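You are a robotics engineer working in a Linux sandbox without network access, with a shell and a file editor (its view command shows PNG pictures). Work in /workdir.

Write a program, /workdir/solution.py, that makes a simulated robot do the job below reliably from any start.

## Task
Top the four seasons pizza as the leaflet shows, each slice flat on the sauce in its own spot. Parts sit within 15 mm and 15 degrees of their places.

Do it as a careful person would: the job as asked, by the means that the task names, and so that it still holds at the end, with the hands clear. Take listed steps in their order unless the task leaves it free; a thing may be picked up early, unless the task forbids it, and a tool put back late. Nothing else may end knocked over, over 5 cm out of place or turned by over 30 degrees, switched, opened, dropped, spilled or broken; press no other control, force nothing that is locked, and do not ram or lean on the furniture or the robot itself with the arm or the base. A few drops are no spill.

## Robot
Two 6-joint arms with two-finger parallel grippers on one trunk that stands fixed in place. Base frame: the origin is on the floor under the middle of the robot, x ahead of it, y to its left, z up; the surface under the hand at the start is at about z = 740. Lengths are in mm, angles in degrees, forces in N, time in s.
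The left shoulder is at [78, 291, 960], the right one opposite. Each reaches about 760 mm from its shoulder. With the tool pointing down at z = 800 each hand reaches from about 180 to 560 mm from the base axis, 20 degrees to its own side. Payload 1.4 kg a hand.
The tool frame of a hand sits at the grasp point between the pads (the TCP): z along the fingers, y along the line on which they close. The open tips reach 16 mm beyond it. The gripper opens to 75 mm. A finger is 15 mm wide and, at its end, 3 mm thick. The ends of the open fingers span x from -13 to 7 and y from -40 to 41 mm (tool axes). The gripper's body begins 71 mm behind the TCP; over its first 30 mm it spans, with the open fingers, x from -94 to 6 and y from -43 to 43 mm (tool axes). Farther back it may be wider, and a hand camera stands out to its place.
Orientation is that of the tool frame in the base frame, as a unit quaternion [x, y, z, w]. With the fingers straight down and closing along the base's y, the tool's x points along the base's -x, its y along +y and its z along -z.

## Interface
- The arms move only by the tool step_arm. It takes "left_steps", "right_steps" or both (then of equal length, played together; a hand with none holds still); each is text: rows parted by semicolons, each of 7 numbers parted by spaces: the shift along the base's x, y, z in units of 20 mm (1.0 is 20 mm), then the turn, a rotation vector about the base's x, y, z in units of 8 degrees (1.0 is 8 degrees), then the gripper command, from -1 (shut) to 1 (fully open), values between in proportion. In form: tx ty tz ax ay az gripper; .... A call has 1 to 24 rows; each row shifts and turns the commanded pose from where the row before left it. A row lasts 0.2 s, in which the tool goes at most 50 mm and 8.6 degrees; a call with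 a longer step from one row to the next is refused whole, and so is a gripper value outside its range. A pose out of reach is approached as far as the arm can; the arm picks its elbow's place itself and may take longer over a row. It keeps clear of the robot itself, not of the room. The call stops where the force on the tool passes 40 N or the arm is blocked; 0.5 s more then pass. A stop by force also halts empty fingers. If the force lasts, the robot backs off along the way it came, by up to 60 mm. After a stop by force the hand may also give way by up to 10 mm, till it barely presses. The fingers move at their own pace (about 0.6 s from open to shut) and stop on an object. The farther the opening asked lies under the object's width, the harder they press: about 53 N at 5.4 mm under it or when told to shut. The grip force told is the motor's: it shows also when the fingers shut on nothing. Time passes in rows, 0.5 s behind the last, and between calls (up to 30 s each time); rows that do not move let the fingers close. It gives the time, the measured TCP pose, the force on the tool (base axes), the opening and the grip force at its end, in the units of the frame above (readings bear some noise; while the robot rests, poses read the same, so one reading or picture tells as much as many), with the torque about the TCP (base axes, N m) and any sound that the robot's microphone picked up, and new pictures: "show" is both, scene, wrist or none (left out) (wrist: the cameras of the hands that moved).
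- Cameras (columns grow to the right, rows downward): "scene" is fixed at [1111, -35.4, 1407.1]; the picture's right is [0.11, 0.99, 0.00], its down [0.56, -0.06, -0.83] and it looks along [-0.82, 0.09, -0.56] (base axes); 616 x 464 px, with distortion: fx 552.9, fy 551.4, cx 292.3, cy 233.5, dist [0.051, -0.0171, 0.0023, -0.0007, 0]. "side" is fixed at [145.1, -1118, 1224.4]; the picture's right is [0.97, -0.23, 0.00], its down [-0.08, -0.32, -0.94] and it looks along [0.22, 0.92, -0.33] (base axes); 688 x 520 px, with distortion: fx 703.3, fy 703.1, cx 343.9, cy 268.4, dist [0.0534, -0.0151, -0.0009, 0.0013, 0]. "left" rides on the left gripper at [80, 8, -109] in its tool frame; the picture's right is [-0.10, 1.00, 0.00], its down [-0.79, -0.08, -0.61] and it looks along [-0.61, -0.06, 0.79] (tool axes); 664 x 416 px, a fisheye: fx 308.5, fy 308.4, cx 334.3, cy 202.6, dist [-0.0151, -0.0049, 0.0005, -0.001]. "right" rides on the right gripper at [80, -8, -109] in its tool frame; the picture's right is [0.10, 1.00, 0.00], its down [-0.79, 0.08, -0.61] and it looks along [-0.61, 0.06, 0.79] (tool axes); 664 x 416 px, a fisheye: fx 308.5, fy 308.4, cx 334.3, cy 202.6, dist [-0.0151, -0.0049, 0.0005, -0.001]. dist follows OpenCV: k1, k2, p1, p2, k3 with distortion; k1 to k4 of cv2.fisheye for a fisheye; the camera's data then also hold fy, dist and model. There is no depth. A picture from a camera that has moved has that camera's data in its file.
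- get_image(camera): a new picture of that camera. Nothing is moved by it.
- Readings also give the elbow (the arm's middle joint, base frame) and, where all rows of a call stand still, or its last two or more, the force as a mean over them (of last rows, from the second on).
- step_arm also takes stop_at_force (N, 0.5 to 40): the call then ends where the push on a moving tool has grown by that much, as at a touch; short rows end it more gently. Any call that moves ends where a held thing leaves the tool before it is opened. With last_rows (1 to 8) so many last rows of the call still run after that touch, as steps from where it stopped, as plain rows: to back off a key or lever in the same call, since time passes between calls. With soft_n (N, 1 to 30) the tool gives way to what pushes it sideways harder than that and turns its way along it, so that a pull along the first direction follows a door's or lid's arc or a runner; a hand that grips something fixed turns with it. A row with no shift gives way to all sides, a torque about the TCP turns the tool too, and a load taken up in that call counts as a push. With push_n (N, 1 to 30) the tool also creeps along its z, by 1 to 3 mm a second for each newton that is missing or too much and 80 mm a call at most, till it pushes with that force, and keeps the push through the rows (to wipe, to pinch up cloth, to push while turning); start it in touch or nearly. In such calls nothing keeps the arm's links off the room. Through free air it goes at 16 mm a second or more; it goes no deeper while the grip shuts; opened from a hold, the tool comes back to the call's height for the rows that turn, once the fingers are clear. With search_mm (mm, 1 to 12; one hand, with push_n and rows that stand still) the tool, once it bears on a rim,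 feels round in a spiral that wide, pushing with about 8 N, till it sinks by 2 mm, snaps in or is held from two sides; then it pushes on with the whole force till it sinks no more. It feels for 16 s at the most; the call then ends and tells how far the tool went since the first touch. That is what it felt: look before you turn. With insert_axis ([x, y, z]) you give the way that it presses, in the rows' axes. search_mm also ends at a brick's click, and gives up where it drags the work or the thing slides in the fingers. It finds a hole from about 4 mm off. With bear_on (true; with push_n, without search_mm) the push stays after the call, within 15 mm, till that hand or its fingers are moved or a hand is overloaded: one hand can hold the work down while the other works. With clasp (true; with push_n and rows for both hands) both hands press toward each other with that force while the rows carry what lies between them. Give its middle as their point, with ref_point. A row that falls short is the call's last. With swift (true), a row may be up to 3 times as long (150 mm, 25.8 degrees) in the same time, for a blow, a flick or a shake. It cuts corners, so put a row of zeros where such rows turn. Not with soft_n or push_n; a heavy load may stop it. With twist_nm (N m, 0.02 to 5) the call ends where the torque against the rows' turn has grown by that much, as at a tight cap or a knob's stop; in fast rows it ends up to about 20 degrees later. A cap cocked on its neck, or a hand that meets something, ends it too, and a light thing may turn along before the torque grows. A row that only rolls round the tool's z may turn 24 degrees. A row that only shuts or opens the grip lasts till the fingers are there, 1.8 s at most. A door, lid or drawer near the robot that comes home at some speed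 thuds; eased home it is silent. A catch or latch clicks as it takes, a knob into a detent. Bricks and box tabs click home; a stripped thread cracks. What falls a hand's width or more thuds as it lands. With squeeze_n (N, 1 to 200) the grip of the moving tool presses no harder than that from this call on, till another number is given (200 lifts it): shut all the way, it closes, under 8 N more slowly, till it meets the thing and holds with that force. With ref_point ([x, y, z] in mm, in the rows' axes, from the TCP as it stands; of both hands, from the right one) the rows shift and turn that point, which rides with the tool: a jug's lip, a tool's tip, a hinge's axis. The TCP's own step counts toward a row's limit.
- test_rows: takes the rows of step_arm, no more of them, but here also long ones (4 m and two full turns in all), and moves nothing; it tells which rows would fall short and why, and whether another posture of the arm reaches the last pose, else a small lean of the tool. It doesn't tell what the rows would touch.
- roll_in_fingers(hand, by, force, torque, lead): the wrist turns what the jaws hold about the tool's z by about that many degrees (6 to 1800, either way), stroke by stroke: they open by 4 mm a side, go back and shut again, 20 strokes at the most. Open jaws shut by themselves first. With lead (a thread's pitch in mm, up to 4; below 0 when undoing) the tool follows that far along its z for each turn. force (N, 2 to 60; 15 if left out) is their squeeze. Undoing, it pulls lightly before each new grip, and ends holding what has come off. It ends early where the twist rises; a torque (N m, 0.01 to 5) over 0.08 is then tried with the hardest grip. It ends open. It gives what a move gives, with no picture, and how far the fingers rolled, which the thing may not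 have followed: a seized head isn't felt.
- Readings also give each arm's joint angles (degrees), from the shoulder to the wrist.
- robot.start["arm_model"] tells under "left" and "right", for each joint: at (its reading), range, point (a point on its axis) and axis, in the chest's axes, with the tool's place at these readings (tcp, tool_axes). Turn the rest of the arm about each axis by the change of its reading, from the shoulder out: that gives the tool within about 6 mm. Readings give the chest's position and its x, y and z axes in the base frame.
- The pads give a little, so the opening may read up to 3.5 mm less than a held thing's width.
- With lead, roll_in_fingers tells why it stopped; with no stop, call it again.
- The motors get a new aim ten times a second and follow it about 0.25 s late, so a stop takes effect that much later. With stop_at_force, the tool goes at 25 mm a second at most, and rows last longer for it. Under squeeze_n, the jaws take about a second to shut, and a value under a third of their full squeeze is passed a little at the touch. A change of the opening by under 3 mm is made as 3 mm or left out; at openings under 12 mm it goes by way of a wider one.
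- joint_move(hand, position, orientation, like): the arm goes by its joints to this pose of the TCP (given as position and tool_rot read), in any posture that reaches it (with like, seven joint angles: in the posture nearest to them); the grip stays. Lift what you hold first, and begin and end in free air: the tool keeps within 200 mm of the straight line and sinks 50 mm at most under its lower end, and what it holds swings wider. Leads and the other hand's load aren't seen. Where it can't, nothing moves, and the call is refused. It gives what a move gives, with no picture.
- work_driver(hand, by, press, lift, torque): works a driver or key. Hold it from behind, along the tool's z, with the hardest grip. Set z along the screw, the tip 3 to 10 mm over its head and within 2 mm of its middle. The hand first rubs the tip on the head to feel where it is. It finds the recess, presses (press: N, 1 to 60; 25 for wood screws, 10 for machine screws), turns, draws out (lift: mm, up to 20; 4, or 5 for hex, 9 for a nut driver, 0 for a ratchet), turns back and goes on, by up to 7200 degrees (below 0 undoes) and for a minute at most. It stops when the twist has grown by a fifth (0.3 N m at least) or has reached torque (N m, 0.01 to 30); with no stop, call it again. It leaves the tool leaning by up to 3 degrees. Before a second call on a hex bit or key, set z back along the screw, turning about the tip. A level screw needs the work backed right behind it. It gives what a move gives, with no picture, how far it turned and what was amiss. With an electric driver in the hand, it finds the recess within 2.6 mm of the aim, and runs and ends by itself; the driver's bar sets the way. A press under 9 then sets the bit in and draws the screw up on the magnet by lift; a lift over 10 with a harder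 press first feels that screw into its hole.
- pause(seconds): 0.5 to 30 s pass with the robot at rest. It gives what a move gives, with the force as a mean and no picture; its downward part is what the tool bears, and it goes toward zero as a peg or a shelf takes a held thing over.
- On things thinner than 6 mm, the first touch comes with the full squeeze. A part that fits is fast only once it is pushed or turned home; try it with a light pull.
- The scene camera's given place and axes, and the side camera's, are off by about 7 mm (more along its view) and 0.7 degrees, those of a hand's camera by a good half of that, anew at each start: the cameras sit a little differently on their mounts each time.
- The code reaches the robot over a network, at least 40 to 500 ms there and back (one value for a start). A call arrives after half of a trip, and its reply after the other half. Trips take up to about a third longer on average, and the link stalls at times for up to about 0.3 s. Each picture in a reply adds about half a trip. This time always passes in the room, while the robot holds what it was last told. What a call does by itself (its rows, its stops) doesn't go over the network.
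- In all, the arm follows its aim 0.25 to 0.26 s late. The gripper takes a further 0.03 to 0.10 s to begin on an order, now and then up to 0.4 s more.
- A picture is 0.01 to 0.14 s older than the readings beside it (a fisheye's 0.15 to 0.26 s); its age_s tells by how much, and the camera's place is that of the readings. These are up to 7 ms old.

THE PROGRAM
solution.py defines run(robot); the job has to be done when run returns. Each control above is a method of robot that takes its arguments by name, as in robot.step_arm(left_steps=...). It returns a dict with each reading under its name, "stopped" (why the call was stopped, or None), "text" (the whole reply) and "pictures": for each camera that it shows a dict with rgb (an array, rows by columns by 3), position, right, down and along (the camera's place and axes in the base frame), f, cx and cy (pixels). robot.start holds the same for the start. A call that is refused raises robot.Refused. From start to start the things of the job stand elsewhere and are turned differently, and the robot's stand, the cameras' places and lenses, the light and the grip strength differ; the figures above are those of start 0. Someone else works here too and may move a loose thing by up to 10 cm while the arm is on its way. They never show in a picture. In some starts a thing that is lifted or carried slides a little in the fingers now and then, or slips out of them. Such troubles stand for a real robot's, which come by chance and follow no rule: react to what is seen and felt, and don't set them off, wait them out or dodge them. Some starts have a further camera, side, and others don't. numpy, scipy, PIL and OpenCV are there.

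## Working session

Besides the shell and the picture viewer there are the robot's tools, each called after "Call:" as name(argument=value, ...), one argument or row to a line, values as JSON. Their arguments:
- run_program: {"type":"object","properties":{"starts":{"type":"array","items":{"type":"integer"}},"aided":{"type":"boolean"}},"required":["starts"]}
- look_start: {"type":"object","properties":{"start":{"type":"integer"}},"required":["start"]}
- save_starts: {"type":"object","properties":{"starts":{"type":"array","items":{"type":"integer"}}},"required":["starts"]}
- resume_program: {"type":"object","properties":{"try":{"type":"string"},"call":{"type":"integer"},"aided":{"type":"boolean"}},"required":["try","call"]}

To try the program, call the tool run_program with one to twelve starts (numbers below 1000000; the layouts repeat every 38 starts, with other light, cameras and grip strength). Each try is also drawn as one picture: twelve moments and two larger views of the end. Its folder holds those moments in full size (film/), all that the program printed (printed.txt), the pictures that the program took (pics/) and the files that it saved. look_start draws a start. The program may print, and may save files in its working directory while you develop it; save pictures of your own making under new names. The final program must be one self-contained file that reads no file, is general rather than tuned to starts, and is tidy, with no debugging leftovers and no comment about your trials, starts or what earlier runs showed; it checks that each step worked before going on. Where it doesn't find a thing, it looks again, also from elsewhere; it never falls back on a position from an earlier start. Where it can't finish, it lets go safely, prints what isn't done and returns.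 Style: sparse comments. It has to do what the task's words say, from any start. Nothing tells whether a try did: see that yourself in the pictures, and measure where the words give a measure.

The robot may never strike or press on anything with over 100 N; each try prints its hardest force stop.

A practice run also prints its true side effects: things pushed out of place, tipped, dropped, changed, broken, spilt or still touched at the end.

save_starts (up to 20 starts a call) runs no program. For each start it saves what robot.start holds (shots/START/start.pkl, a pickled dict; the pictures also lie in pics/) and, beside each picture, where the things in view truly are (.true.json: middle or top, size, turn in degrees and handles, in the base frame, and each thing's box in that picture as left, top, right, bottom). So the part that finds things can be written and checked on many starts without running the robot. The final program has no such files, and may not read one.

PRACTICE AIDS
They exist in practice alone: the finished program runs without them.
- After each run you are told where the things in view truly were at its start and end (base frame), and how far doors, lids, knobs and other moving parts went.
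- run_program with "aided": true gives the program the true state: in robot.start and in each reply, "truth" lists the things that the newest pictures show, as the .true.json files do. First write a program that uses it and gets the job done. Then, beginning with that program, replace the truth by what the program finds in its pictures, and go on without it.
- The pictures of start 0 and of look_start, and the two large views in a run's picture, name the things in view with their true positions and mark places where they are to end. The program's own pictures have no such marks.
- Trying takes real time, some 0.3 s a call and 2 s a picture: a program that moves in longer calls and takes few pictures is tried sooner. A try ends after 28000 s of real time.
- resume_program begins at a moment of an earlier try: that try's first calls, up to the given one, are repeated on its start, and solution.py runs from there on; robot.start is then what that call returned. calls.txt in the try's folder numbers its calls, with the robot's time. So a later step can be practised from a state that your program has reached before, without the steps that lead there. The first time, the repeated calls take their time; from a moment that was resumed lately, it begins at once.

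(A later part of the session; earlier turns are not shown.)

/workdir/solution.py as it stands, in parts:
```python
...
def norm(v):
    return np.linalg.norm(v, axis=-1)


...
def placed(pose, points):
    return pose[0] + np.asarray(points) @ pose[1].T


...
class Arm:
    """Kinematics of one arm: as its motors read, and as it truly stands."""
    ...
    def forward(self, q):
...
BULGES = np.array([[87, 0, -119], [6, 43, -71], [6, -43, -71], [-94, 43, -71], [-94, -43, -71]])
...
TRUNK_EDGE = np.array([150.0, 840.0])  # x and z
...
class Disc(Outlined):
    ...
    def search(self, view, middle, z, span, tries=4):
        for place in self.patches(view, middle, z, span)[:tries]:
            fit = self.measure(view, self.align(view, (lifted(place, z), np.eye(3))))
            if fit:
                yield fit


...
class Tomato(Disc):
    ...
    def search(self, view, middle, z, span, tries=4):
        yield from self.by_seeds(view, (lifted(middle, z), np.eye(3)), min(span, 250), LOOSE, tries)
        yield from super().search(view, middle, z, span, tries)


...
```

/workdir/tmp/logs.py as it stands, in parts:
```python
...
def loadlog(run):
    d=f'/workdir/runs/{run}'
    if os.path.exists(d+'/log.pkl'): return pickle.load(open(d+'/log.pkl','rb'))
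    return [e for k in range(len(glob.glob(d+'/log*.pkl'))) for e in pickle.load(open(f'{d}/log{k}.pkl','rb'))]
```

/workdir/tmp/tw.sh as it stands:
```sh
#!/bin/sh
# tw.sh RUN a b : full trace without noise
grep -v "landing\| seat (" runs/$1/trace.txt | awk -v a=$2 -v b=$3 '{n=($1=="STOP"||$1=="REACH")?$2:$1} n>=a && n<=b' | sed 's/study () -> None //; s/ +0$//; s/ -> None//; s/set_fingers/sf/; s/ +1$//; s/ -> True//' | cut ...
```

```bash
cd /workdir && cat src/f_hand.py src/b_arm.py
```

```text
def tool_pose(stance):
    """A stance is x and y between the pads, z of the fingertips, yaw and pitch."""
    R = attitude(*stance[3:])
    return stance[:3] - np.r_[(R @ PAD)[:2], min(R[2] @ NEAR_TIP, R[2] @ FAR_TIP)], R


def at_height(stance, z):
    return np.r_[stance[:2], z, stance[3:]]


def clear_of_trunk(pose):
    return (norm(np.maximum(placed(pose, BULGES)[:, ::2] - TRUNK_EDGE, 0)) > BULGE_ROOM).all()


def camera_pose(picture):
    axes = np.array([picture[key] for key in ("right", "down", "along")]).T
    return np.array(picture["position"]), Rotation.from_matrix(axes).as_matrix()


class Hand:
    """One arm, steered by where its fingers truly are."""

    def __init__(self, robot, side, world):
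        self.robot, self.side, self.world = robot, side, world
        self.arm = Arm(robot.start, side)
        self.slots = np.arange(36) + 36 * (side == "right")
        self.outward = 1 if side == "left" else -1
        self.q, self.slack = self.arm.rest, np.zeros(6)
        self.read(robot.start)
        self.stay()
        self.opening, self.squeeze_limit = self.width, 200
        self.held = self.hold = self.origin = self.view = self.camera_slopes = None

        picture = robot.start["pictures"][side]
        self.mount = self.nominal = joined(inverted(self.reading), camera_pose(picture))
        self.mount_fits = []
        self.find_mount(picture)
        view = View(picture, joined(self.pose(), self.mount))
        view.cover_gripper(self.pose(), self.width)
        self.gains = view.white_balance(WORK_AREA.mean(0), TABLE)

    def read(self, reply):
        def value(name):
            return reply[f"{self.side}_{name}"]

        self.reading = np.array(value("position")), Rotation.from_quat(value("tool_rot")).as_matrix()
        self.width, self.squeeze = value("width"), value("finger_force")
        q = np.radians(value("joint angles"))[self.arm.joints]
        turn = np.degrees(q - self.q)
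        self.q, self.slack = q, np.where(abs(turn) > 0.15, np.sign(turn), self.slack)
        self.world.drift(self, norm(turn))

    def pose(self, change=0):
        true = self.arm.true_pose(self.q, self.slack, self.world.errors[self.slots] + change)
        return moved(self.reading, step_between(self.arm.forward(self.q)[:2], true))

    def stay(self):
        """Takes the place where the hand has stopped as the one it was sent to."""
        t, R = self.pose()
        angles = bearing(R[:, 1]) - 90, -np.degrees(np.arcsin(R[2, 0]))
        self.command, self.target = self.reading, None
        self.stance = self.unwound(np.r_[t - tool_pose(np.r_[0, 0, 0, angles])[0], angles])

    def heading(self, xy):
        return bearing(xy - self.arm.foot[:2])

    def unwound(self, stance):
        heading = self.heading(stance[:2])
        return np.r_[stance[:3], heading + wrap(stance[3] - heading), stance[4]]

    def reaches(self, stance, margin=7):
        """Whether the arm can stand there, clear of the trunk and with its camera above all things."""
        goal = tool_pose(stance)
        camera = placed(goal, BULGES[0])
        if abs(wrap(stance[3] - self.heading(stance[:2]))) > 100 or self.world.room(camera[:2], camera[2] - 23) < 20:
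            return False
        q = self.arm.inverse(goal, 0, self.world.errors[self.slots], margin)
        return q is not None and clear_of_trunk(goal) and clear_of_trunk(self.arm.forward(q)[:2])

    def aim(self, stance, origin, again):
        """Joints and reading at a stance, and the command that gets there from `origin` against friction."""
        goal, errors = tool_pose(stance), self.world.errors[self.slots]
        q = self.arm.inverse(goal, self.slack, errors, margin=0)
        if q is None:
            return self.q, *[moved(goal, step_between(self.pose(), self.reading))] * 2
        target, slopes = self.arm.forward(q)[:2], self.arm.slopes(q)
        way = np.clip(np.linalg.solve(slopes, step_between(origin, target)) / 0.15, -1, 1)
        slack = np.where(abs(way) < 1, self.slack, way)
        target = moved(target, step_between(self.arm.true_pose(q, slack, errors), goal))
        lead = self.arm.sticking(q)
        if again:
            lead = np.clip(np.sign(way) * np.linalg.solve(slopes, step_between(origin, self.command)), lead, lead + 0.3)
        return q, target, moved(target, slopes @ (lead * way))

    def send(self, poses, openings):
        """Commands a row for each pose. False if the robot stopped or fell short on the way."""
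        rows = []
        for pose, opening in zip(poses, openings):
            step = step_between(self.command, pose) / np.repeat([20, 8], 3)
            rows.append(" ".join(f"{value:.4f}" for value in [*step, min(opening / 37.5 - 1, 1)]))
            self.command, self.opening = pose, opening
        for first in range(0, len(rows), 24):
            steps = {f"{self.side}_steps": ";".join(rows[first:first + 24])}
            try:
                reply = self.robot.step_arm(**steps, squeeze_n=self.squeeze_limit)
                self.read(reply)
                failed = reply["stopped"] or f"{self.side} hand out of reach" in reply["text"]
            except self.robot.Refused as refusal:
                print("A move was refused:", refusal)
                failed = True
            if failed:
                self.stay()
                return False
        return True

    def move(self, *stances, pace=40, again=False):
        """Straight legs through the stances, at up to `pace` mm a row.

        A stretched arm lags and sways, so it goes slower and is given time to come to rest.
        """
        poses, q, target, command = [], self.q, self.reading, self.command
        for stance in stances:
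            start, end, elbow = self.stance, self.unwound(stance), q[2]
            before = step_between(tool_pose(start), command)
            q, target, command = self.aim(end, target, again)
            whole, change = end - start, step_between(tool_pose(end), command) - before
            speed = pace * np.clip(np.degrees(min(elbow, q[2])) / 65, 0.6, 1)
            effort = max(norm(whole[:3] + change[:3]) / speed, (norm(whole[3:]) + norm(change[3:])) / 7.5)
            count = int(np.ceil(effort + min(2, 2 * effort - 0.6))) or 1
            speeds = np.minimum(np.minimum(np.arange(count) + 1, count - np.arange(count)), 3)
            poses += [moved(tool_pose(start + part * whole), before + part * change)
                      for part in np.cumsum(speeds) / speeds.sum()]
            poses += [command] * 2 * int(q[2] < np.radians(48))
            self.stance = end
        self.target = target
        return self.send(poses, [self.opening] * len(poses))

    def miss(self):
        return step_between(self.pose(), tool_pose(self.stance))[:3]

    def shift(self, stance, within=1.5):
        """A short, slow and exact move. Gives the distance that is left."""
        for count in range(5):
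            if not self.move(stance, pace=15, again=count > 0):
                return np.inf
            if norm(self.miss()) < within + 0.4 * count or count and self.miss()[2] < -6:
                break
        return norm(self.miss())

    def tow(self, pace):
        """Makes up for the way by which a load has kept the hand back, then eases off."""
        for _ in range(2):
            short = np.r_[self.miss()[:2], 0, 0, 0, 0]
            if norm(short) < 3:
                break
            parts = np.linspace(0, 1, 3 + int(norm(short) / pace))[1:]
            if not self.send([moved(self.command, part * short) for part in parts], [self.opening] * len(parts)):
                return False
        return self.move(self.stance, pace=15)

    def rise(self, z=CLEAR, pace=20):
        return self.stance[2] > z - 1 or self.move(at_height(self.stance, z), pace=pace)

    def travel(self, stance):
        """Up, across and down."""
        legs = [at_height(self.stance, CLEAR)] * int(self.stance[2] < CLEAR - 1)
        legs += [at_height(stance, CLEAR)] * int(stance[2] < CLEAR - 1)
        return self.move(*legs, stance, pace=30 if self.held else 45)

    def set_fingers(self, *openings):
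        self.send([self.command] * len(openings), openings)

    def open(self, opening):
        self.opening = opening
        for _ in range(3):
            if opening - self.width > 2 or self.width - opening > 3:
                self.set_fingers(opening)
        self.squeeze_limit = 200

    def shut(self):
        """Closes on the crust and keeps up a light squeeze. Gives the width of what is held."""
        self.squeeze_limit = 4
        for _ in range(3):
            self.set_fingers(0, 0, 0)
            if self.squeeze > 2:
                break
        return self.width

    def pinch(self, width):
        """Closes on a soft slice by the opening alone.

        A set squeeze overshoots and dents it, and so does a step begun in touch. So the fingers
        stop short of it and then take their least step: one of 3 mm, made when over 2 are asked.
        """
        near, raised = width + 1.8, False
        for count in range(9):
            self.set_fingers(near + 0.15 * (count % 3))
            reached = self.width
            if self.squeeze >= 0.55 and reached > width + 1.2 and not raised:  # the tips rub on the tray
                self.set_fingers(near + 7)
                raised = self.move(at_height(self.stance, self.stance[2] + 2), pace=15)
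                continue
            clear = reached > near - 0.45 and self.squeeze < 0.4
            for step in (2.15, 2.4):
                if clear and self.width > reached - 1.2:
                    self.set_fingers(self.width - step)
            self.opening = self.width + 0.6
            if self.squeeze >= 1 or self.squeeze >= 0.4 and self.felt() >= 1:
                return True
            if self.width < reached - 1.2 or self.squeeze >= 0.4:
                near = self.width + 1.9 + self.squeeze / 2
            self.set_fingers(near + 7)
        return False

    def felt(self):
        self.set_fingers(self.opening)
        return self.squeeze

    def holds(self):
        """Whether the fingers still feel something; the reading is noisy, so a low one is repeated."""
        return self.squeeze >= 0.35 or self.felt() >= 0.35 or self.felt() >= 0.35

    def find_mount(self, picture):
        """Tells from the fingers in its picture how the camera sits on the hand."""
        fit = Fingers(self.width).locate(View(picture, self.nominal))
        if fit.support > 0.75:
            self.mount_fits.append(step_between(self.nominal, joined(inverted(fit.pose), self.nominal)))
            self.mount = moved(self.nominal, np.median(self.mount_fits, axis=0))

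    def settle(self):
        """Waits till the arm rests in free air, where a miss tells that the command isn't as known here."""
        for _ in range(3):
            before = self.reading[0]
            self.read(self.robot.pause(seconds=0.5))
            if norm(self.reading[0] - before) < 3:
                break
        if self.stance[2] > SAUCE + 12:
            off = np.clip(step_between(self.target or self.reading, self.reading), -3, 3)
            step = step_between(self.reading, self.command) + 0.2 * off
            self.command = moved(self.reading, self.arm.trailing(self.q, step))
        self.target = None

    def look(self):
        self.settle()  # a picture is older than the pose that comes with it
        self.study(self.robot.get_image(camera=self.side)["pictures"][self.side])

    def study(self, picture):
        self.reading = joined(camera_pose(picture), inverted(self.nominal))
        if len(self.mount_fits) < 5 and self.width > 70:
            self.find_mount(picture)
        tool = self.pose()
        view = self.view = View(picture, joined(tool, self.mount), self.gains)
        view.cover_gripper(tool, self.width)
        self.camera_slopes = 100 * np.array([step_between(view.pose, joined(self.pose(change), self.mount))
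                                             for change in 0.01 * np.eye(36)]).T
        if self.held:
            self.check_hold(view, tool)
        self.world.observe(self)

    def check_hold(self, view, tool):
        """Measures how the held slice, which gives a little, sits between the fingers."""
        thing, across = self.held, tool[1][:, 1]
        t, R = thing.pose = joined(tool, self.hold)
        natural = np.ptp(thing.shape.footprint @ (across @ R)[:2])
        squash = np.eye(3) - np.clip(1 - (self.width + 1) / natural, 0, 0.2) * np.outer(across, across)
        guess = t, squash @ R
        fit = (thing.shape.measure(view, guess, (2, 2, 1.5, 4, 4, 6))
               or thing.shape.measure(view, thing.shape.align(view, guess), (5, 5, 3, 12, 12, 12)))
        if fit and norm(fit.pose[0] - t) < 15:
            ray = unit(fit.pose[0] - view.pose[0])  # along it, the slice's size tells too little
            thing.pose = (fit.pose[0] + ray * (ray @ (t - fit.pose[0])),
                          Rotation.from_matrix(np.linalg.solve(squash, fit.pose[1])).as_matrix())
            thing.sightings = [(view, thing.pose)]
            self.hold = joined(inverted(tool), thing.pose)
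        view.cover(thing.hull(), 3)


class Arm:
    """Kinematics of one arm: as its motors read, and as it truly stands."""

    # Mean and spread of: joint zeros, sag, backlash, tool shift and turn, base shift and turn,
    # and what is left over in the present posture.
    ERROR_MEAN = np.r_[[0] * 6, 0, .05, .05, .04, .04, 0, -.12, 0, 0, -.02, -.06, -.05,
                       0, 0, -3, [0] * 3, 0, 0, -3, 0, -.8, 0, [0] * 6]
    ERROR_SPREAD = np.r_[.5, .6, .6, 3, 2.5, 3.5, 0, [.05] * 4, 0, [.04] * 6,
                         [1.5] * 3, [.4] * 3, 12, 6, 5, [.5] * 3, [.6] * 3, [.1] * 3]
    LINK_KG = np.array([0, 1.4, 1.0, 0.5, 0.4, 0.7])
    WEIGHTS = np.repeat([1, 3.5], 3)  # of a millimetre and a degree

    def __init__(self, start, side):
        model = start["arm_model"][side]
        chest, axes = np.array(start["chest position"]), np.array(start["chest axes"])
        self.joints = [i for i, (low, high) in enumerate(model["range"]) if high > low]
        self.rest = np.radians(model["at"])[self.joints]
        self.limits = np.radians(model["range"])[self.joints]
        self.points = np.array(model["point"])[self.joints] @ axes + chest
        self.axes = unit(np.array(model["axis"])[self.joints] @ axes)
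        self.tcp = np.array(model["tcp"]) @ axes + chest
        self.tool = Rotation.from_matrix((np.array(model["tool_axes"]) @ axes).T).as_matrix()
        self.foot = self.points[0]

    def forward(self, q):
        R, t, points, axes = np.eye(3), np.zeros(3), [], []
        for point, axis, angle in zip(self.points, self.axes, q - self.rest):
            points.append(R @ point + t)
            axes.append(R @ axis)
            R = R @ spin(axis * angle)
            t = points[-1] - R @ point
        return R @ self.tcp + t, R @ self.tool, np.array(points), np.array(axes)

    def slopes(self, q):
        """The tool's shift and turn for a degree of each joint."""
        t, _, points, axes = self.forward(q)
        return np.vstack([np.radians(np.cross(axes, t - points).T), axes.T])

    @staticmethod
    def sticking(q):
        """Degrees by which friction makes the joints trail their aim."""
        return np.array([0.17, 0.24 + 0.27 * q[1], 0.26, 0.22, 0.18, 0.2])

    def trailing(self, q, step):
        """As much of a step from the tool to its command as friction can account for."""
        slopes, most = self.slopes(q), self.sticking(q) + 0.15
        return slopes @ lsq_linear(slopes * self.WEIGHTS[:, None], step * self.WEIGHTS, (-most, most), "bvls").x

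    def true_pose(self, q, slack, errors):
        """The tool's pose at these readings; `slack` is the way each joint last turned."""
        zeros, sag, play, at_tool, at_base, rest = errors.reshape(6, 6)
        t, R, points, axes = self.forward(q)
        middles = np.vstack([(points[:3] + points[1:4]) / 2, points[4:], t + R @ [-44, 0, -100]])
        levers = (middles[None] - points[:, None]) @ np.cross(np.eye(3), -0.00981 * UP)
        torques = np.triu(np.einsum("jki,ji->jk", levers, axes)) @ self.LINK_KG
        t, R = self.forward(q + np.radians(zeros + sag * torques + play * slack))[:2]
        lean = spin(np.radians(at_base[3:]))
        t = lean @ (t + R @ at_tool[:3] - self.foot) + self.foot + at_base[:3] + rest[:3]
        return t, spin(np.radians(rest[3:])) @ lean @ R @ spin(np.radians(at_tool[3:]))

    def inverse(self, goal, slack, errors, margin):
        """Readings that truly give a pose, with the elbow bent and off the limits, or None."""
        low, high = self.limits.T + np.radians([[margin], [-margin]])
        low[2] = np.radians(23 + 3 * margin)
        heading = bearing(goal[0] - self.foot)
        roll = wrap(bearing(goal[1][:, 1]) - 90 - heading)
        q = np.radians([heading * self.axes[0, 2], 40, 70, 50, 90, roll * self.axes[5, 2]])
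        nearest = np.inf
        for count in range(25):
            q = np.clip(q, low, high)
            miss = step_between(self.true_pose(q, slack, errors), goal) * self.WEIGHTS
            if norm(miss) < 0.3:
                return q
            if count > 4 and norm(miss) > 0.9 * nearest:
                return None
            nearest = norm(miss)
            J = np.degrees(self.slopes(q)) * self.WEIGHTS[:, None]
            step = np.linalg.solve(J.T @ J + 25 * np.eye(6), J.T @ miss)
            q = q + step * min(1.0, 0.5 / abs(step).max())
        return None
```

```bash
cd /workdir && cat src/c_view.py | head -70; grep -n "TRUNK_EDGE\|BULGE" src/*.py; cat src/z_dev.py
```

```text
# A finger's corners in tool axes, y counted outward from its pad.
NEAR_TIP, FAR_TIP = np.array([7.4, 2.05, 13.35]), np.array([-5.3, 0.0, 16.6])
KNEE, SHOULDER = np.array([8.5, 6.2, -14.7]), np.array([8.7, 20.7, -50.0])
FAR_EDGE = np.array([-48.2, 0.0, -45.0])
PAD = np.array([1.0, 0.0, 10.0])
# The camera's middle and the corners of the gripper's body, and the room they need from the trunk.
BULGES = np.array([[87, 0, -119], [6, 43, -71], [6, -43, -71], [-94, 43, -71], [-94, -43, -71]])
BULGE_ROOM = np.array([42, 32, 32, 32, 32])


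def eye_of(view, pose):
    return placed(inverted(pose), view.pose[0])


def aside(view, sighted, pose):
    """How far a pose lies from the line of sight to another."""
    return norm(np.cross(pose[0] - view.pose[0], unit(sighted[0] - view.pose[0])))


def tints(rgb):
    """Log colour: red over green, blue over green, and brightness."""
    log = np.log(rgb + 6)
    return log[..., 0] - log[..., 1], log[..., 2] - log[..., 1], log.mean(-1)


class View:
    """A picture of a hand's fisheye camera, which stands at `pose`."""

    def __init__(self, picture, pose, gains=1.0):
        self.pose = pose
        self.focal = np.array([picture["f"], picture["fy"]])
        self.middle = np.array([picture["cx"], picture["cy"]])
        self.lens = np.r_[np.array(picture["dist"], float)[::-1], 1.0]
        self.rgb = (picture["rgb"] * gains).astype(np.float32)
        rows, columns = np.indices(self.rgb.shape[:2])
        inside = np.hypot(columns - self.middle[0], rows - self.middle[1]) < 1.02 * self.focal[0]
        self.free = np.pad(inside[3:-3, 3:-3], 3).astype(np.uint8)

    def project(self, points):
        c = (points - self.pose[0]) @ self.pose[1]
        across = np.maximum(norm(c[..., :2]), 1e-9)
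        angle = np.minimum(np.arctan2(across, c[..., 2]), 1.5)
        radius = angle * np.polyval(self.lens, angle ** 2)
        return c[..., :2] * (radius / across)[..., None] * self.focal + self.middle

    def sample(self, pixels, image=None):
        image = self.rgb if image is None else image
        grid = np.asarray(pixels, np.float32)
        shape = grid.shape[:-1]
        values = cv2.remap(image, grid.reshape(-1, shape[-1], 2), None, cv2.INTER_LINEAR)
        return values.reshape(shape + image.shape[2:])

    def shows(self, pixels):
        return self.sample(pixels, self.free) > 0

    def cover(self, points, border=2):
        hull = cv2.convexHull(self.project(points).round().astype(np.int32))
        cv2.fillConvexPoly(self.free, hull, 0)
        cv2.polylines(self.free, [hull], True, 0, 2 * border)

    @contextlib.contextmanager
    def without(self, hulls):
        free = self.free.copy()
        for hull in hulls:
            self.cover(hull)
        yield
        self.free = free

src/c_view.py:9:BULGES = np.array([[87, 0, -119], [6, 43, -71], [6, -43, -71], [-94, 43, -71], [-94, -43, -71]])
src/c_view.py:10:BULGE_ROOM = np.array([42, 32, 32, 32, 32])
src/d_shapes.py:8:TRUNK_EDGE = np.array([150.0, 840.0])  # x and z
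src/f_hand.py:14:    return (norm(np.maximum(placed(pose, BULGES)[:, ::2] - TRUNK_EDGE, 0)) > BULGE_ROOM).all()
src/f_hand.py:76:        camera = placed(goal, BULGES[0])


# ---- development harness (not in the final program)
import pickle, traceback, functools, time as _time
_run = run
_log, _calls, _truth, _lines = [], [], {}, []
def _say(*a):
    _lines.append(' '.join(str(x) for x in a))
class _Proxy:
    def __init__(s, r):
        s._r, s.Refused = r, r.Refused
        s.start = s._note('start', {}, r.start)
    def _note(s, name, kw, reply):
        _log.append((name, kw, reply)); _calls.append(_time.time())
        if reply.get('stopped'): _say('   STOP', len(_log) - 1, reply['stopped'][:400])
        if 'out of reach' in reply.get('text', ''): _say('   REACH', len(_log) - 1, [(k, v) for k, v in reply.items() if 'reach' in k])
        return {k: v for k, v in reply.items() if k != 'truth'}
    def __getattr__(s, name):
        return lambda **kw: s._note(name, kw, getattr(s._r, name)(**kw))
def _fmt(x):
    if isinstance(x, dict): return ''
    if isinstance(x, Hand): return x.side[0].upper()
    if isinstance(x, Thing): return x.shape.name[:4] + str(np.round(x.pose[0]).astype(int).tolist())
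    if isinstance(x, Spot): return 'spot' + str(np.round(x.offset).astype(int).tolist())
    if isinstance(x, Grip): return 'g%d' % x.turn
    if isinstance(x, (np.ndarray, float)): return str(np.round(x, 1).tolist()).replace(' ', '')
    if isinstance(x, (list, tuple)): return '(' + ' '.join(map(_fmt, x)) + ')'
    return getattr(x, 'name', None) or ('f' if callable(x) else str(x))
def _trace(cls, name, extra=None):
    f = getattr(cls, name)
    def g(s, *a, **k):
        n, args = len(_log), _fmt(a); out = f(s, *a, **k)
        _say(n, '%.0fs' % next((r['time'] for _, _, r in _log[::-1] if 'time' in r), 0), name, args, '->', _fmt(out), extra(s, *a) if extra else '', '+%d' % (len(_log) - n))
        return out
    setattr(cls, name, g)
def _errs(hand, *a):
    T = _log and _log[-1][2].get("truth") or []; out = []; w = hand.world
    for t in w.things + ([hand.held] if hand.held else []):
        if not t.seen_in(hand.view):
            if t.misses or t is hand.held: out.append(t.shape.name[:3] + '-miss')
            continue
        c = [x for x in T if t.shape.name in x['name']]
        if not c: out.append(t.shape.name[:3]); continue
        x = min(c, key=lambda x: norm(t.xy - x['centre'][:2])); d = t.xy - x['centre'][:2]
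        z = t.pose[0][2] - (x['foot_top_z'][1] - 9 * (t.shape is BASE))
        out.append('%s%s(%.0f,%.0f,%.0f%s)' % ('H' * (t is hand.held), t.shape.name[:3], *d, z, ',%.0f' % wrap(t.yaw - x['yaw'] - 90 * (t.shape is MUSHROOM)) if t.shape in (BASE, MUSHROOM) else ''))
    return hand.side[0].upper() + ' ' + ' '.join(out)
for _n in ('stroke', 'push', 'seat_base', 'plan_transfer', 'pick', 'place', 'find_base', 'landing'): _trace(Job, _n)
_trace(Hand, 'study', _errs); _trace(Hand, 'pinch', lambda h, *a: 'w%.1f F%.1f' % (h.width, h.squeeze)); _trace(Hand, 'shut'); _trace(Hand, 'set_fingers', lambda h, *a: 'w%.1f F%.1f' % (h.width, h.squeeze)); _trace(Hand, 'shift'); _trace(Hand, 'move', lambda h, *a: _fmt(h.miss()) + (' F%.1f' % h.squeeze if h.held else '')); _trace(World, 'forget_base'); _trace(Job, 'search', lambda j, *a: _fmt(j.spare(j.world.slices())) + _fmt(j.open_spots()[:1])); _trace(Job, 'find_board')
def _verdict():
    T = next((r['truth'] for _, _, r in _log[::-1] if r.get('truth')), None)
    if not T: return 'no truth'
    b = [t for t in T if t['name'] == 'pizza base']
    if not b: return 'no base'
    b = b[0]; out = []; worst = 0
    for shape, places in LEAFLET:
        c = [t for t in T if shape.name in t['name']]
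        for p in places:
            xy = b['centre'][:2] + turned(polar(*p), b['yaw'] + 90)
            t = min(c, key=lambda t: norm(xy - t['centre'][:2]), default=None)
            if t is None: out.append('none'); worst = 99; continue
            d = norm(xy - t['centre'][:2]); dz = t['foot_top_z'][0] - 760; a = wrap(t['yaw'] - b['yaw']) * (shape is MUSHROOM)
            out.append('%.0f' % d + ('z%d' % dz if abs(dz) > 1 else '') + ('t%d' % t['tilt'] if t['tilt'] > 2 else '') + ('/%d' % a if shape is MUSHROOM else ''))
            worst = max(worst, d, abs(a), t['tilt'], 5 * abs(dz))
    return ('OK ' if worst < 15 else 'FAIL ') + ' '.join(out) + ' yaw %d' % b['yaw']
def run(robot):
    t0 = _time.time(); p = _Proxy(robot)
    try: _run(p)
    except Exception: _say(traceback.format_exc()); print(traceback.format_exc()[-600:])
    finally:
        if 'truth' in robot.start: p.get_image(camera='scene')
        print(_verdict(), 'calls', len(_log), 'pics', sum(n == 'get_image' for n, _, _ in _log), 'real %.0f' % (_time.time() - t0))
        open('trace.txt', 'w').write('\n'.join(_lines) + '\n' + _verdict() + '\n')
        [pickle.dump(_log[k:k + 150], open('log%d.pkl' % (k // 150), 'wb')) for k in range(0, len(_log), 150)]; pickle.dump(_calls, open('times.pkl', 'wb'))
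```

```bash
cd /workdir && sh tmp/tw.sh 032_start330377 126 225 | grep -v search | cut -c1-220 | head -90
```

```text
126 216s L 
126 220s move ([270.0,300.0,860.0,0.0,-14.0]) [-0.7,0.5,-0.3]
129 221s L mus(-7,-4,-0,-2) bas(-8,-4,0,-0) tom(-7,-2,2)
129 221s plan_transfer (toma[209, 367, 753] spot[75, 37] (L R)) -> (L 36 g100) 
   REACH 129 [('left hand out of reach, approached as far as the arm can', "row 20 (row 20: the arm would meet the robot's body; short by 15
129 231s move ([209.5,366.9,792.0,112.3,36.0] [209.5,366.9,777.0,112.3,36.0]) -> False [0.0,0.0,0.0]
132 232s L tom(-7,-2,1)
132 232s plan_transfer (toma[209, 367, 752] spot[75, 37] (L)) -> (L 36 g100) 
132 237s move ([209.2,367.1,792.0,112.3,36.0] [209.2,367.1,777.0,112.3,36.0]) [0.3,-1.0,-0.4]
135 238s L tom(-7,-2,1)
135 238s plan_transfer (toma[209, 367, 752] spot[75, 37] (L)) -> (L 36 g100) 
   REACH 135 [('left hand out of reach, approached as far as the arm can', "row 4 (row 4: the arm would meet the robot's body; short by 4.0 
135 242s move ([209.3,367.1,755.8,112.3,36.0]) -> False [0.0,0.0,0.0]
135 242s shift ([209.3,367.1,755.8,112.3,36.0] 2) -> inf 
136 244s move ([207.9,367.2,792.0,112.2,36.4]) [0.2,-0.1,1.0]
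139 245s L tom(-7,-2,1)
129 245s pick (toma[209, 367, 753] spot[75, 37])  +10
139 245s plan_transfer (toma[209, 367, 752] spot[75, 37] (L R)) -> (L -12 g10) 
   REACH 139 [('left hand out of reach, approached as far as the arm can', "row 6 (row 6: the arm would meet the robot's body; short by 1.0 
139 253s move ([209.3,367.1,792.0,22.2,-12.0] [209.3,367.1,777.0,22.2,-12.0]) -> False [0.0,0.0,0.0]
142 254s L tom(-7,-2,1)
142 254s plan_transfer (toma[209, 367, 752] spot[75, 37] (L)) -> (L -12 g10) 
   REACH 142 [('left hand out of reach, approached as far as the arm can', "row 2 (row 2: the arm would meet the robot's body; short by 0.0 
142 259s move ([209.4,367.0,792.0,22.3,-12.0] [209.4,367.0,777.0,22.3,-12.0]) -> False [0.0,0.0,0.0]
145 261s L tom(-7,-2,1)
145 261s plan_transfer (toma[209, 367, 752] spot[75, 37] (L)) -> (L -12 g10) 
   REACH 145 [('left hand out of reach, approached as far as the arm can', "row 2 (row 2: the arm would meet the robot's body; short by 0.0 
145 266s move ([209.5,367.0,792.0,22.3,-12.0] [209.5,367.0,777.0,22.3,-12.0]) -> False [0.0,0.0,0.0]
148 267s L tom(-7,-2,1)
148 267s plan_transfer (toma[209, 367, 752] spot[75, 37] (L)) -> (L -12 g10) 
   REACH 148 [('left hand out of reach, approached as far as the arm can', "row 2 (row 2: the arm would meet the robot's body; short by 2.0 
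148 272s move ([209.5,367.0,755.9,22.3,-12.0]) -> False [0.0,0.0,0.0]
148 272s shift ([209.5,367.0,755.9,22.3,-12.0] 2) -> inf 
151 273s L tom(-7,-2,1)
139 273s pick (toma[209, 367, 752] spot[75, 37])  +12
151 273s plan_transfer (toma[209, 367, 752] spot[75, 37] (L R)) -> (L -12 g40) 
   REACH 151 [('left hand out of reach, approached as far as the arm can', "row 2 (row 2: the arm would meet the robot's body; short by 1.0 
151 280s move ([209.5,367.0,792.0,52.3,-12.0] [209.5,367.0,777.0,52.3,-12.0]) -> False [0.0,0.0,0.0]
154 281s L tom(-7,-2,1)
154 281s plan_transfer (toma[209, 367, 752] spot[75, 37] (L)) -> (L -12 g40) 
   REACH 154 [('left hand out of reach, approached as far as the arm can', "row 2 (row 2: the arm would meet the robot's body; short by 0.0 
154 284s move ([209.5,367.0,792.0,52.3,-12.0] [209.5,367.0,777.0,52.3,-12.0]) -> False [0.0,0.0,0.0]
157 286s L tom(-6,-2,1)
157 286s plan_transfer (toma[210, 367, 752] spot[75, 37] (L)) -> (L -12 g40) 
   REACH 157 [('left hand out of reach, approached as far as the arm can', "row 2 (row 2: the arm would meet the robot's body; short by 0.0 
157 289s move ([209.5,367.0,792.0,52.3,-12.0] [209.5,367.0,777.0,52.3,-12.0]) -> False [0.0,0.0,0.0]
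160 290s L tom(-6,-2,1)
160 290s plan_transfer (toma[210, 367, 752] spot[75, 37] (L)) -> (L -12 g40) 
   REACH 160 [('left hand out of reach, approached as far as the arm can', "row 2 (row 2: the arm would meet the robot's body; short by 4.0 
160 294s move ([209.6,367.0,755.9,52.3,-12.0]) -> False [0.0,0.0,0.0]
160 294s shift ([209.6,367.0,755.9,52.3,-12.0] 2) -> inf 
163 295s L tom(-6,-2,1)
151 295s pick (toma[209, 367, 752] spot[75, 37])  +12
163 295s plan_transfer (toma[210, 367, 752] spot[75, 37] (L R)) -> (L -12 g-20) 
   REACH 163 [('left hand out of reach, approached as far as the arm can', "row 2 (row 2: the arm would meet the robot's body; short by 0.0 
163 300s move ([209.6,367.0,792.0,-7.7,-12.0] [209.6,367.0,777.0,-7.7,-12.0]) -> False [0.0,0.0,0.0]
166 301s L tom(-6,-2,1)
166 301s plan_transfer (toma[210, 367, 752] spot[75, 37] (L)) -> (L -12 g-20) 
   REACH 166 [('left hand out of reach, approached as far as the arm can', "row 2 (row 2: the arm would meet the robot's body; short by 0.0 
166 305s move ([209.6,367.0,792.0,-7.7,-12.0] [209.6,367.0,777.0,-7.7,-12.0]) -> False [0.0,0.0,0.0]
169 306s L tom(-6,-2,1)
169 306s plan_transfer (toma[210, 367, 752] spot[75, 37] (L)) -> (L -12 g-20) 
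   REACH 169 [('left hand out of reach, approached as far as the arm can', "row 2 (row 2: the arm would meet the robot's body; short by 1.0 
169 310s move ([209.7,367.0,792.0,-7.7,-12.0] [209.7,367.0,777.0,-7.7,-12.0]) -> False [0.0,0.0,0.0]
172 312s L tom(-6,-2,1)
172 312s plan_transfer (toma[210, 367, 752] spot[75, 37] (L)) -> (L -12 g-20) 
   REACH 172 [('left hand out of reach, approached as far as the arm can', "row 2 (row 2: the arm would meet the robot's body; short by 2.0 
172 315s move ([209.7,367.0,755.9,-7.7,-12.0]) -> False [0.0,0.0,0.0]
172 315s shift ([209.7,367.0,755.9,-7.7,-12.0] 2) -> inf 
175 316s L tom(-6,-2,1)
163 316s pick (toma[210, 367, 752] spot[75, 37])  +12
175 316s plan_transfer (toma[210, 367, 752] spot[75, 37] (L R)) -> (L -12 g-50) 
   REACH 175 [('left hand out of reach, approached as far as the arm can', "row 2 (row 2: the arm would meet the robot's body; short by 0.0 
175 321s move ([209.7,367.0,792.0,-37.7,-12.0] [209.7,367.0,777.0,-37.7,-12.0]) -> False [0.0,0.0,0.0]
178 322s L tom(-6,-2,1)
178 322s plan_transfer (toma[210, 367, 752] spot[75, 37] (L)) -> (L -12 g-50) 
   REACH 178 [('left hand out of reach, approached as far as the arm can', "row 2 (row 2: the arm would meet the robot's body; short by 0.0 
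178 325s move ([209.7,367.0,792.0,-37.7,-12.0] [209.7,367.0,777.0,-37.7,-12.0]) -> False [0.0,0.0,0.0]
181 326s L tom(-6,-2,1)
181 326s plan_transfer (toma[210, 367, 752] spot[75, 37] (L)) -> (L -12 g-50) 
   REACH 181 [('left hand out of reach, approached as far as the arm can', "row 2 (row 2: the arm would meet the robot's body; short by 0.0 
181 329s move ([209.7,367.0,792.0,-37.7,-12.0] [209.7,367.0,777.0,-37.7,-12.0]) -> False [0.0,0.0,0.0]
184 330s L tom(-6,-2,1)
184 330s plan_transfer (toma[210, 367, 752] spot[75, 37] (L)) -> (L -12 g-50) 
   REACH 184 [('left hand out of reach, approached as far as the arm can', "row 2 (row 2: the arm would meet the robot's body; short by 1.0 
184 334s move ([209.7,367.0,755.9,-37.7,-12.0]) -> False [0.0,0.0,0.0]
184 334s shift ([209.7,367.0,755.9,-37.7,-12.0] 2) -> inf 
187 335s L tom(-6,-2,1)
175 335s pick (toma[210, 367, 752] spot[75, 37])  +12
187 335s plan_transfer (toma[210, 367, 752] spot[75, 37] (L R)) -> (L 36 g100) 
```

```bash
cd /workdir && cat tmp/logs.py; cat tmp/lg.py; grep -l "meet the robot" runs/*/trace.txt; cat > tmp/trunk.py <<'E'
import sys, glob, re; sys.path.insert(0,'/workdir'); sys.path.insert(0,'/workdir/tmp')
import numpy as np
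from solution import *
import logs
np.set_printoptions(precision=0, suppress=True, linewidth=200)
E
sh tmp/tw.sh 032_start330377 186 225 | grep -v search | cut -c1-220 | head -60
```

```text
import pickle,glob,os
def loadlog(run):
    d=f'/workdir/runs/{run}'
    if os.path.exists(d+'/log.pkl'): return pickle.load(open(d+'/log.pkl','rb'))
    return [e for k in range(len(glob.glob(d+'/log*.pkl'))) for e in pickle.load(open(f'{d}/log{k}.pkl','rb'))]
import sys,pickle,numpy as np
L=__import__('logs').loadlog(sys.argv[1])
for i in range(int(sys.argv[2]),int(sys.argv[3])+1):
    n,kw,r=L[i]
    if n!='step_arm': print(i,n,kw,r.get('time')); continue
    s='left' if 'left_steps' in kw else 'right'; rows=np.array([[float(x) for x in a.split()] for a in kw[s+'_steps'].split(';')])
    print(i,s[0],'t%.1f'%r['time'],len(rows),(rows[:,:6].sum(0)*[20,20,20,8,8,8]).round(1).tolist(),'g%.0f'%((rows[-1,6]+1)*37.5),r[s+'_position'],'F',r[s+'_contact_force'],'w',r[s+'_width'],r[s+'_finger_force'],'q',np.round(r[s+'_joint angles']).astype(int).tolist(),r['stopped'] or '')
    if len(sys.argv)>4: print(r['text'])
runs/023_start37/trace.txt
runs/032_start330377/trace.txt
187 335s L tom(-6,-2,1)
187 335s plan_transfer (toma[210, 367, 752] spot[75, 37] (L R)) -> (L 36 g100) 
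187 340s move ([209.7,367.1,792.0,112.3,36.0] [209.7,367.1,777.0,112.3,36.0]) [-0.7,-0.3,-0.4]
190 341s L tom(-6,-2,1)
190 341s plan_transfer (toma[210, 367, 752] spot[75, 37] (L)) -> (L 36 g100) 
190 344s move ([209.6,367.0,755.9,112.3,36.0]) [-0.5,0.8,-0.9]
190 344s shift ([209.6,367.0,755.9,112.3,36.0] 2) -> 1.3 
   REACH 191 [('left hand out of reach, approached as far as the arm can', "row 1 (row 1: the arm would meet the robot's body; short by 6.0 
191 345s move ([209.6,367.0,744.0,112.3,36.0]) -> False [0.0,0.0,0.0]
191 345s shift ([209.6,367.0,744.0,112.3,36.0]) -> inf 
192 347s move ([210.0,366.3,792.0,112.3,36.1]) [0.2,-0.8,1.1]
195 348s L tom(-6,-2,1)
187 348s pick (toma[210, 367, 752] spot[75, 37])  +8
195 348s plan_transfer (toma[210, 367, 752] spot[75, 37] (L R)) -> (L -12 g10) 
   REACH 195 [('left hand out of reach, approached as far as the arm can', "row 6 (row 6: the arm would meet the robot's body; short by 1.0 
195 354s move ([209.6,367.0,792.0,22.3,-12.0] [209.6,367.0,777.0,22.3,-12.0]) -> False [0.0,0.0,0.0]
198 355s L tom(-6,-2,1)
198 355s plan_transfer (toma[210, 367, 752] spot[75, 37] (L)) -> (L -12 g10) 
   REACH 198 [('left hand out of reach, approached as far as the arm can', "row 2 (row 2: the arm would meet the robot's body; short by 0.0 
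198 358s move ([209.5,367.1,792.0,22.3,-12.0] [209.5,367.1,777.0,22.3,-12.0]) -> False [0.0,0.0,0.0]
201 360s L tom(-6,-2,1)
201 360s plan_transfer (toma[210, 367, 752] spot[75, 37] (L)) -> (L -12 g10) 
   REACH 201 [('left hand out of reach, approached as far as the arm can', "row 2 (row 2: the arm would meet the robot's body; short by 1.0 
201 363s move ([209.5,367.2,792.0,22.3,-12.0] [209.5,367.2,777.0,22.3,-12.0]) -> False [0.0,0.0,0.0]
204 364s L tom(-6,-2,1)
204 364s plan_transfer (toma[210, 367, 752] spot[75, 37] (L)) -> (L -12 g10) 
   REACH 204 [('left hand out of reach, approached as far as the arm can', "row 2 (row 2: the arm would meet the robot's body; short by 3.0 
204 368s move ([209.5,367.2,755.8,22.3,-12.0]) -> False [0.0,0.0,0.0]
204 368s shift ([209.5,367.2,755.8,22.3,-12.0] 2) -> inf 
207 369s L tom(-6,-2,1)
195 369s pick (toma[210, 367, 752] spot[75, 37])  +12
207 369s plan_transfer (toma[210, 367, 752] spot[75, 37] (L R)) -> (L -12 g40) 
   REACH 207 [('left hand out of reach, approached as far as the arm can', "row 2 (row 2: the arm would meet the robot's body; short by 1.0 
207 373s move ([209.5,367.2,792.0,52.3,-12.0] [209.5,367.2,777.0,52.3,-12.0]) -> False [0.0,0.0,0.0]
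210 374s L tom(-6,-2,1)
210 374s plan_transfer (toma[210, 367, 752] spot[75, 37] (L)) -> (L -12 g40) 
   REACH 210 [('left hand out of reach, approached as far as the arm can', "row 2 (row 2: the arm would meet the robot's body; short by 1.0 
210 377s move ([209.5,367.2,792.0,52.3,-12.0] [209.5,367.2,777.0,52.3,-12.0]) -> False [0.0,0.0,0.0]
213 378s L tom(-6,-2,1)
213 378s plan_transfer (toma[210, 367, 752] spot[75, 37] (L)) -> (L -12 g40) 
213 383s move ([209.5,367.2,792.0,52.3,-12.0] [209.5,367.2,777.0,52.3,-12.0]) [-0.2,-0.2,0.6]
216 384s L mus(-7,-4,0,-2) mus(-7,-4,0,-0) mus(-7,-4,0,-1) tom(-7,-2,1)
216 384s plan_transfer (toma[209, 367, 752] spot[75, 37] (L)) -> (L -12 g40) 
216 388s move ([209.0,367.2,755.7,52.3,-12.0]) [1.0,1.2,0.6]
216 388s shift ([209.0,367.2,755.7,52.3,-12.0] 2) -> 1.7 
217 389s move ([209.0,367.2,743.7,52.3,-12.0]) [1.0,1.2,0.4]
218 390s move ([209.0,367.2,743.7,52.3,-12.0]) [-0.4,-0.3,0.7]
217 390s shift ([209.0,367.2,743.7,52.3,-12.0]) -> 0.8  +2
219 391s sf (41.3) w41.0 F0.1
220 392s sf (38.8) w38.3 F1.4
219 392s pinch (39.5) w38.3 F1.4 +2
221 394s move ([209.0,367.2,792.0,52.3,-12.0]) [-0.6,-0.0,-0.2]
207 394s pick (toma[210, 367, 752] spot[75, 37]) -> L  +15
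222 402s move ([471.6,-24.7,792.0,-137.7,-12.0] [471.6,-24.7,779.3,-137.7,-12.0]) [0.3,-0.6,2.3] F1.6 +2
222 411s place (L spot[75, 37])  +9
```

```bash
cd /workdir && python3 tmp/lg.py 032_start330377 129 129 x | cut -c1-900;  python3 tmp/lg.py 032_start330377 135 145 | cut -c1-250; cat > tmp/trunk.py <<'E'
import sys, glob, re; sys.path.insert(0,'/workdir'); sys.path.insert(0,'/workdir/tmp')
import numpy as np
from solution import *
import logs
np.set_printoptions(precision=0, suppress=True, linewidth=200)
for run in sys.argv[1:]:
    L=logs.loadlog(run)
    start=L[0][2]
    arms={s:Arm(start,s) for s in ('left','right')}
    for i,(n,kw,r) in enumerate(L):
        if n!='step_arm': continue
        s='left' if 'left_steps' in kw else 'right'
        t=np.array(r[s+'_position']); R=Rotation.from_quat(r[s+'_tool_rot']).as_matrix()
        if t[0]>235: continue
        q=np.radians(r[s+'_joint angles'])[arms[s].joints]
        _,_,pts,_=arms[s].forward(q)
        hit="meet the robot" in r['text']
        m=re.search(r"short by ([^)]*)\)", r['text'])
        print(i,'HIT' if hit else '   ',t,np.degrees(q),'wr',pts[3],pts[4],pts[5],'bul',norm(np.maximum(placed((t,R), BULGES)[:, ::2] - TRUNK_EDGE, 0)), m.group(1) if m else '')
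E
python3 tmp/trunk.py 032_start330377 | cut -c1-230
```

```text
129 l t230.7 20 [-63.9, 63.3, -87.2, 38.8, -27.9, 109.8] g48 [214.5, 364.2, 809.7] F [0.9, 0.2, -0.2] w 49.0 0.0 q [-2, 1, 0, 150, 43, 125, 107] 
time: 230.7
left_position: [214.5, 364.2, 809.7]
left_tool_rot: [0.75, -0.581, -0.266, -0.169]
left_contact_force: [0.9, 0.2, -0.2]
left_ft_torque: [-0.03, 0.02, -0.01]
left_width: 49.0
left_finger_force: 0.0
left_joint angles: [-1.5, 0.6, 0.0, 149.6, 42.9, 124.7, 107.0]
left_elbow: [82.9, 300.9, 1224.0]
left hand out of reach, approached as far as the arm can: row 20 (row 20: the arm would meet the robot's body; short by 15.0 mm and 1.0 degrees)
right_position: [311.6, -426.5, 917.8]
right_tool_rot: [0.002, 0.999, -0.024, 0.035]
right_contact_force: [-0.8, 0.0, 0.0]
right_ft_torque: [0.02, 0.01, 0.01]
right_width: 50.2
right_finger_force: 0.0
right_joint angles: [-22.6, 8.0, 0.0, 109.7, 57.5, 91.0, -22.5]
right_elbow: [112.1, -322.0, 1221.2]
left joints allow a turn about the tool's z of: [190.0, -10.0]
chest position: [0.0, 0.0, 960.0]
chest axes: [[1.0, 0.0, 0.0], [0.0, 1.0, 0.0], [0.0, 0.0, 1.0]]
135 l t242.2 4 [-0.7, -1.8, -21.3, -0.4, 0.1, -0.5] g48 [213.8, 366.7, 777.8] F [-0.6, 0.7, 1.8] w 49.0 0.1 q [-1, 11, 0, 150, 35, 126, 114] 
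136 l t243.7 4 [2.2, 0.2, 31.6, -0.0, -0.3, -0.0] g48 [214.2, 366.9, 807.1] F [0.9, 1.1, -1.6] w 49.0 0.0 q [-1, 4, 0, 148, 45, 126, 114] 
137 pause {'seconds': 0.5} 244.8
138 get_image {'camera': 'left'} None
139 l t253.2 17 [-4.8, 3.0, -16.3, -43.7, 21.8, -87.7] g48 [212.7, 368.0, 807.8] F [2.0, -1.2, 0.1] w 49.0 0.1 q [-13, -11, 0, 157, 29, 115, 71] 
140 pause {'seconds': 0.5} 254.3
141 get_image {'camera': 'left'} None
142 l t259.4 14 [-1.0, 2.5, -15.0, -30.2, 22.5, -63.5] g48 [212.5, 368.1, 807.7] F [1.8, -0.4, 0.4] w 49.0 0.0 q [-13, -11, 0, 157, 29, 115, 71] 
143 pause {'seconds': 0.5} 260.6
144 get_image {'camera': 'left'} None
145 l t265.5 14 [-0.7, 2.4, -14.9, -30.2, 22.5, -63.5] g48 [212.3, 368.1, 807.7] F [2.0, -1.3, -0.6] w 49.0 0.1 q [-13, -11, 0, 157, 29, 115, 71] 
129 HIT [214. 364. 810.] [ -2.   1. 150.  43. 125. 107.] wr [ 257.  305. 1041.] [278. 306. 960.] [233. 324. 941.] bul [105.  46. 123.  87. 131.] 15.0 mm and 1.0 degrees
132     [216. 368. 793.] [ -1.   8. 149.  40. 126. 114.] wr [ 267.  303. 1020.] [283. 303. 938.] [237. 323. 922.] bul [116.  44. 125.  72. 120.] 
135 HIT [214. 367. 778.] [ -1.  11. 150.  35. 126. 114.] wr [ 265.  302. 1005.] [281. 302. 923.] [235. 322. 907.] bul [114.  42. 123.  57. 111.] 4.0 mm and 0.0 degrees
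136     [214. 367. 807.] [ -1.   4. 148.  45. 126. 114.] wr [ 267.  302. 1034.] [283. 303. 951.] [236. 323. 936.] bul [115.  47. 125.  85. 127.] 
139 HIT [213. 368. 808.] [-13. -11. 157.  29. 115.  71.] wr [ 214.  335. 1050.] [258. 345. 980.] [219. 351. 945.] bul [ 69.  38. 110.  80. 135.] 1.0 mm and 7.0 degrees
142 HIT [212. 368. 808.] [-13. -11. 157.  29. 115.  71.] wr [ 214.  335. 1050.] [258. 345. 980.] [219. 351. 945.] bul [ 68.  38. 109.  80. 135.] 0.0 mm and 5.0 degrees
145 HIT [212. 368. 808.] [-13. -11. 157.  29. 115.  71.] wr [ 214.  335. 1051.] [258. 345. 980.] [219. 351. 945.] bul [ 68.  38. 109.  80. 134.] 0.0 mm and 5.0 degrees
148 HIT [212. 368. 808.] [-13. -11. 157.  29. 115.  71.] wr [ 214.  335. 1051.] [258. 345. 980.] [219. 351. 945.] bul [ 68.  37. 109.  80. 134.] 2.0 mm and 5.0 degrees
151 HIT [212. 368. 808.] [-13. -11. 157.  29. 115.  71.] wr [ 213.  335. 1050.] [258. 345. 980.] [219. 351. 945.] bul [ 68.  37. 109.  80. 134.] 1.0 mm and 5.0 degrees
154 HIT [212. 368. 808.] [-13. -11. 157.  29. 115.  71.] wr [ 213.  335. 1050.] [258. 345. 980.] [219. 351. 945.] bul [ 68.  37. 109.  80. 134.] 0.0 mm and 5.0 degrees
157 HIT [212. 368. 808.] [-13. -11. 157.  29. 115.  71.] wr [ 213.  335. 1050.] [258. 345. 980.] [219. 351. 945.] bul [ 68.  37. 109.  80. 134.] 0.0 mm and 5.0 degrees
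160 HIT [212. 368. 808.] [-13. -11. 157.  29. 115.  71.] wr [ 213.  335. 1050.] [258. 345. 980.] [219. 351. 945.] bul [ 68.  37. 109.  80. 134.] 4.0 mm and 5.0 degrees
163 HIT [212. 368. 807.] [-13. -11. 157.  29. 115.  71.] wr [ 213.  335. 1050.] [258. 345. 980.] [219. 351. 945.] bul [ 68.  37. 109.  79. 134.] 0.0 mm and 5.0 degrees
166 HIT [212. 368. 807.] [-13. -11. 157.  29. 115.  71.] wr [ 213.  335. 1050.] [258. 345. 980.] [219. 351. 945.] bul [ 68.  37. 109.  79. 134.] 0.0 mm and 5.0 degrees
169 HIT [212. 368. 807.] [-13. -11. 157.  29. 115.  71.] wr [ 213.  335. 1050.] [258. 345. 980.] [219. 351. 945.] bul [ 68.  37. 109.  79. 134.] 1.0 mm and 5.0 degrees
172 HIT [212. 368. 807.] [-13. -11. 157.  29. 115.  71.] wr [ 213.  335. 1050.] [258. 345. 980.] [219. 351. 945.] bul [ 68.  37. 109.  79. 134.] 2.0 mm and 5.0 degrees
175 HIT [212. 368. 807.] [-13. -11. 157.  29. 115.  71.] wr [ 213.  335. 1050.] [257. 345. 979.] [218. 351. 944.] bul [ 68.  37. 109.  79. 134.] 0.0 mm and 5.0 degrees
178 HIT [212. 368. 807.] [-13. -11. 157.  29. 115.  71.] wr [ 213.  335. 1050.] [257. 345. 979.] [218. 351. 944.] bul [ 68.  37. 109.  79. 134.] 0.0 mm and 5.0 degrees
181 HIT [212. 368. 807.] [-13. -11. 157.  29. 115.  71.] wr [ 213.  335. 1050.] [257. 345. 979.] [218. 351. 944.] bul [ 68.  37. 109.  79. 134.] 0.0 mm and 5.0 degrees
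184 HIT [212. 368. 807.] [-13. -11. 157.  29. 115.  71.] wr [ 213.  335. 1050.] [257. 345. 979.] [218. 351. 944.] bul [ 68.  37. 109.  79. 134.] 1.0 mm and 5.0 degrees
187     [217. 367. 793.] [ -2.   7. 149.  40. 125. 113.] wr [ 267.  305. 1022.] [284. 306. 940.] [238. 325. 923.] bul [117.  46. 126.  72. 120.] 
190     [216. 366. 773.] [ -1.  13. 150.  34. 126. 114.] wr [ 267.  303. 1000.] [283. 303. 918.] [237. 323. 902.] bul [117.  44. 125.  52. 110.] 
191 HIT [216. 366. 773.] [ -1.  13. 150.  34. 126. 114.] wr [ 267.  303. 1000.] [283. 303. 918.] [237. 323. 902.] bul [116.  44. 125.  52. 110.] 6.0 mm and 0.0 degrees
192     [216. 367. 807.] [ -1.   4. 148.  44. 126. 114.] wr [ 265.  303. 1036.] [282. 303. 954.] [236. 323. 937.] bul [117.  48. 126.  84. 128.] 
195 HIT [213. 368. 808.] [-15. -12. 157.  28. 113.  65.] wr [ 210.  340. 1052.] [257. 352. 983.] [219. 356. 946.] bul [ 66.  39. 108.  80. 137.] 1.0 mm and 5.0 degrees
198 HIT [213. 368. 808.] [-15. -12. 157.  28. 113.  65.] wr [ 210.  340. 1052.] [257. 352. 983.] [219. 356. 946.] bul [ 66.  39. 108.  80. 137.] 0.0 mm and 5.0 degrees
201 HIT [213. 368. 808.] [-15. -12. 157.  28. 113.  65.] wr [ 210.  340. 1052.] [257. 352. 983.] [219. 356. 946.] bul [ 66.  39. 108.  81. 137.] 1.0 mm and 5.0 degrees
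204 HIT [213. 368. 808.] [-15. -12. 157.  28. 113.  65.] wr [ 210.  340. 1052.] [257. 352. 983.] [219. 356. 946.] bul [ 66.  39. 108.  81. 137.] 3.0 mm and 5.0 degrees
207 HIT [213. 368. 808.] [-15. -12. 157.  28. 113.  65.] wr [ 210.  340. 1052.] [257. 352. 983.] [219. 356. 946.] bul [ 66.  39. 108.  81. 137.] 1.0 mm and 4.0 degrees
210 HIT [213. 368. 808.] [-15. -12. 157.  28. 113.  65.] wr [ 210.  340. 1052.] [257. 352. 983.] [219. 356. 946.] bul [ 66.  39. 108.  81. 137.] 1.0 mm and 4.0 degrees
213     [212. 370. 792.] [-31.  18. 136.  39.  89.  19.] wr [ 284.  436. 1016.] [302. 447. 935.] [263. 422. 910.] bul [ 93.  46. 106. 100. 166.] 
216     [210. 369. 771.] [-31.  22. 138.  34.  89.  19.] wr [284. 434. 995.] [302. 445. 913.] [263. 420. 888.] bul [ 73.  37. 103.  99. 165.] 
217     [210. 369. 759.] [-31.  25. 138.  31.  89.  19.] wr [284. 434. 983.] [302. 445. 901.] [262. 420. 877.] bul [ 62.  37. 103.  99. 164.] 
218     [212. 371. 759.] [-31.  25. 138.  30.  89.  19.] wr [284. 434. 983.] [303. 445. 902.] [263. 421. 877.] bul [ 61.  38. 104. 100. 166.] 
219     [212. 371. 759.] [-31.  25. 138.  30.  89.  19.] wr [284. 434. 984.] [303. 446. 903.] [263. 421. 877.] bul [ 62.  38. 104. 100. 166.] 
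220     [212. 371. 759.] [-31.  25. 138.  30.  89.  19.] wr [284. 435. 984.] [303. 446. 903.] [263. 422. 877.] bul [ 62.  38. 104. 100. 166.] 
221     [212. 370. 808.] [-31.  15. 135.  43.  89.  19.] wr [ 285.  434. 1032.] [303. 445. 951.] [264. 421. 926.] bul [107.  57. 111. 103. 167.] 
```

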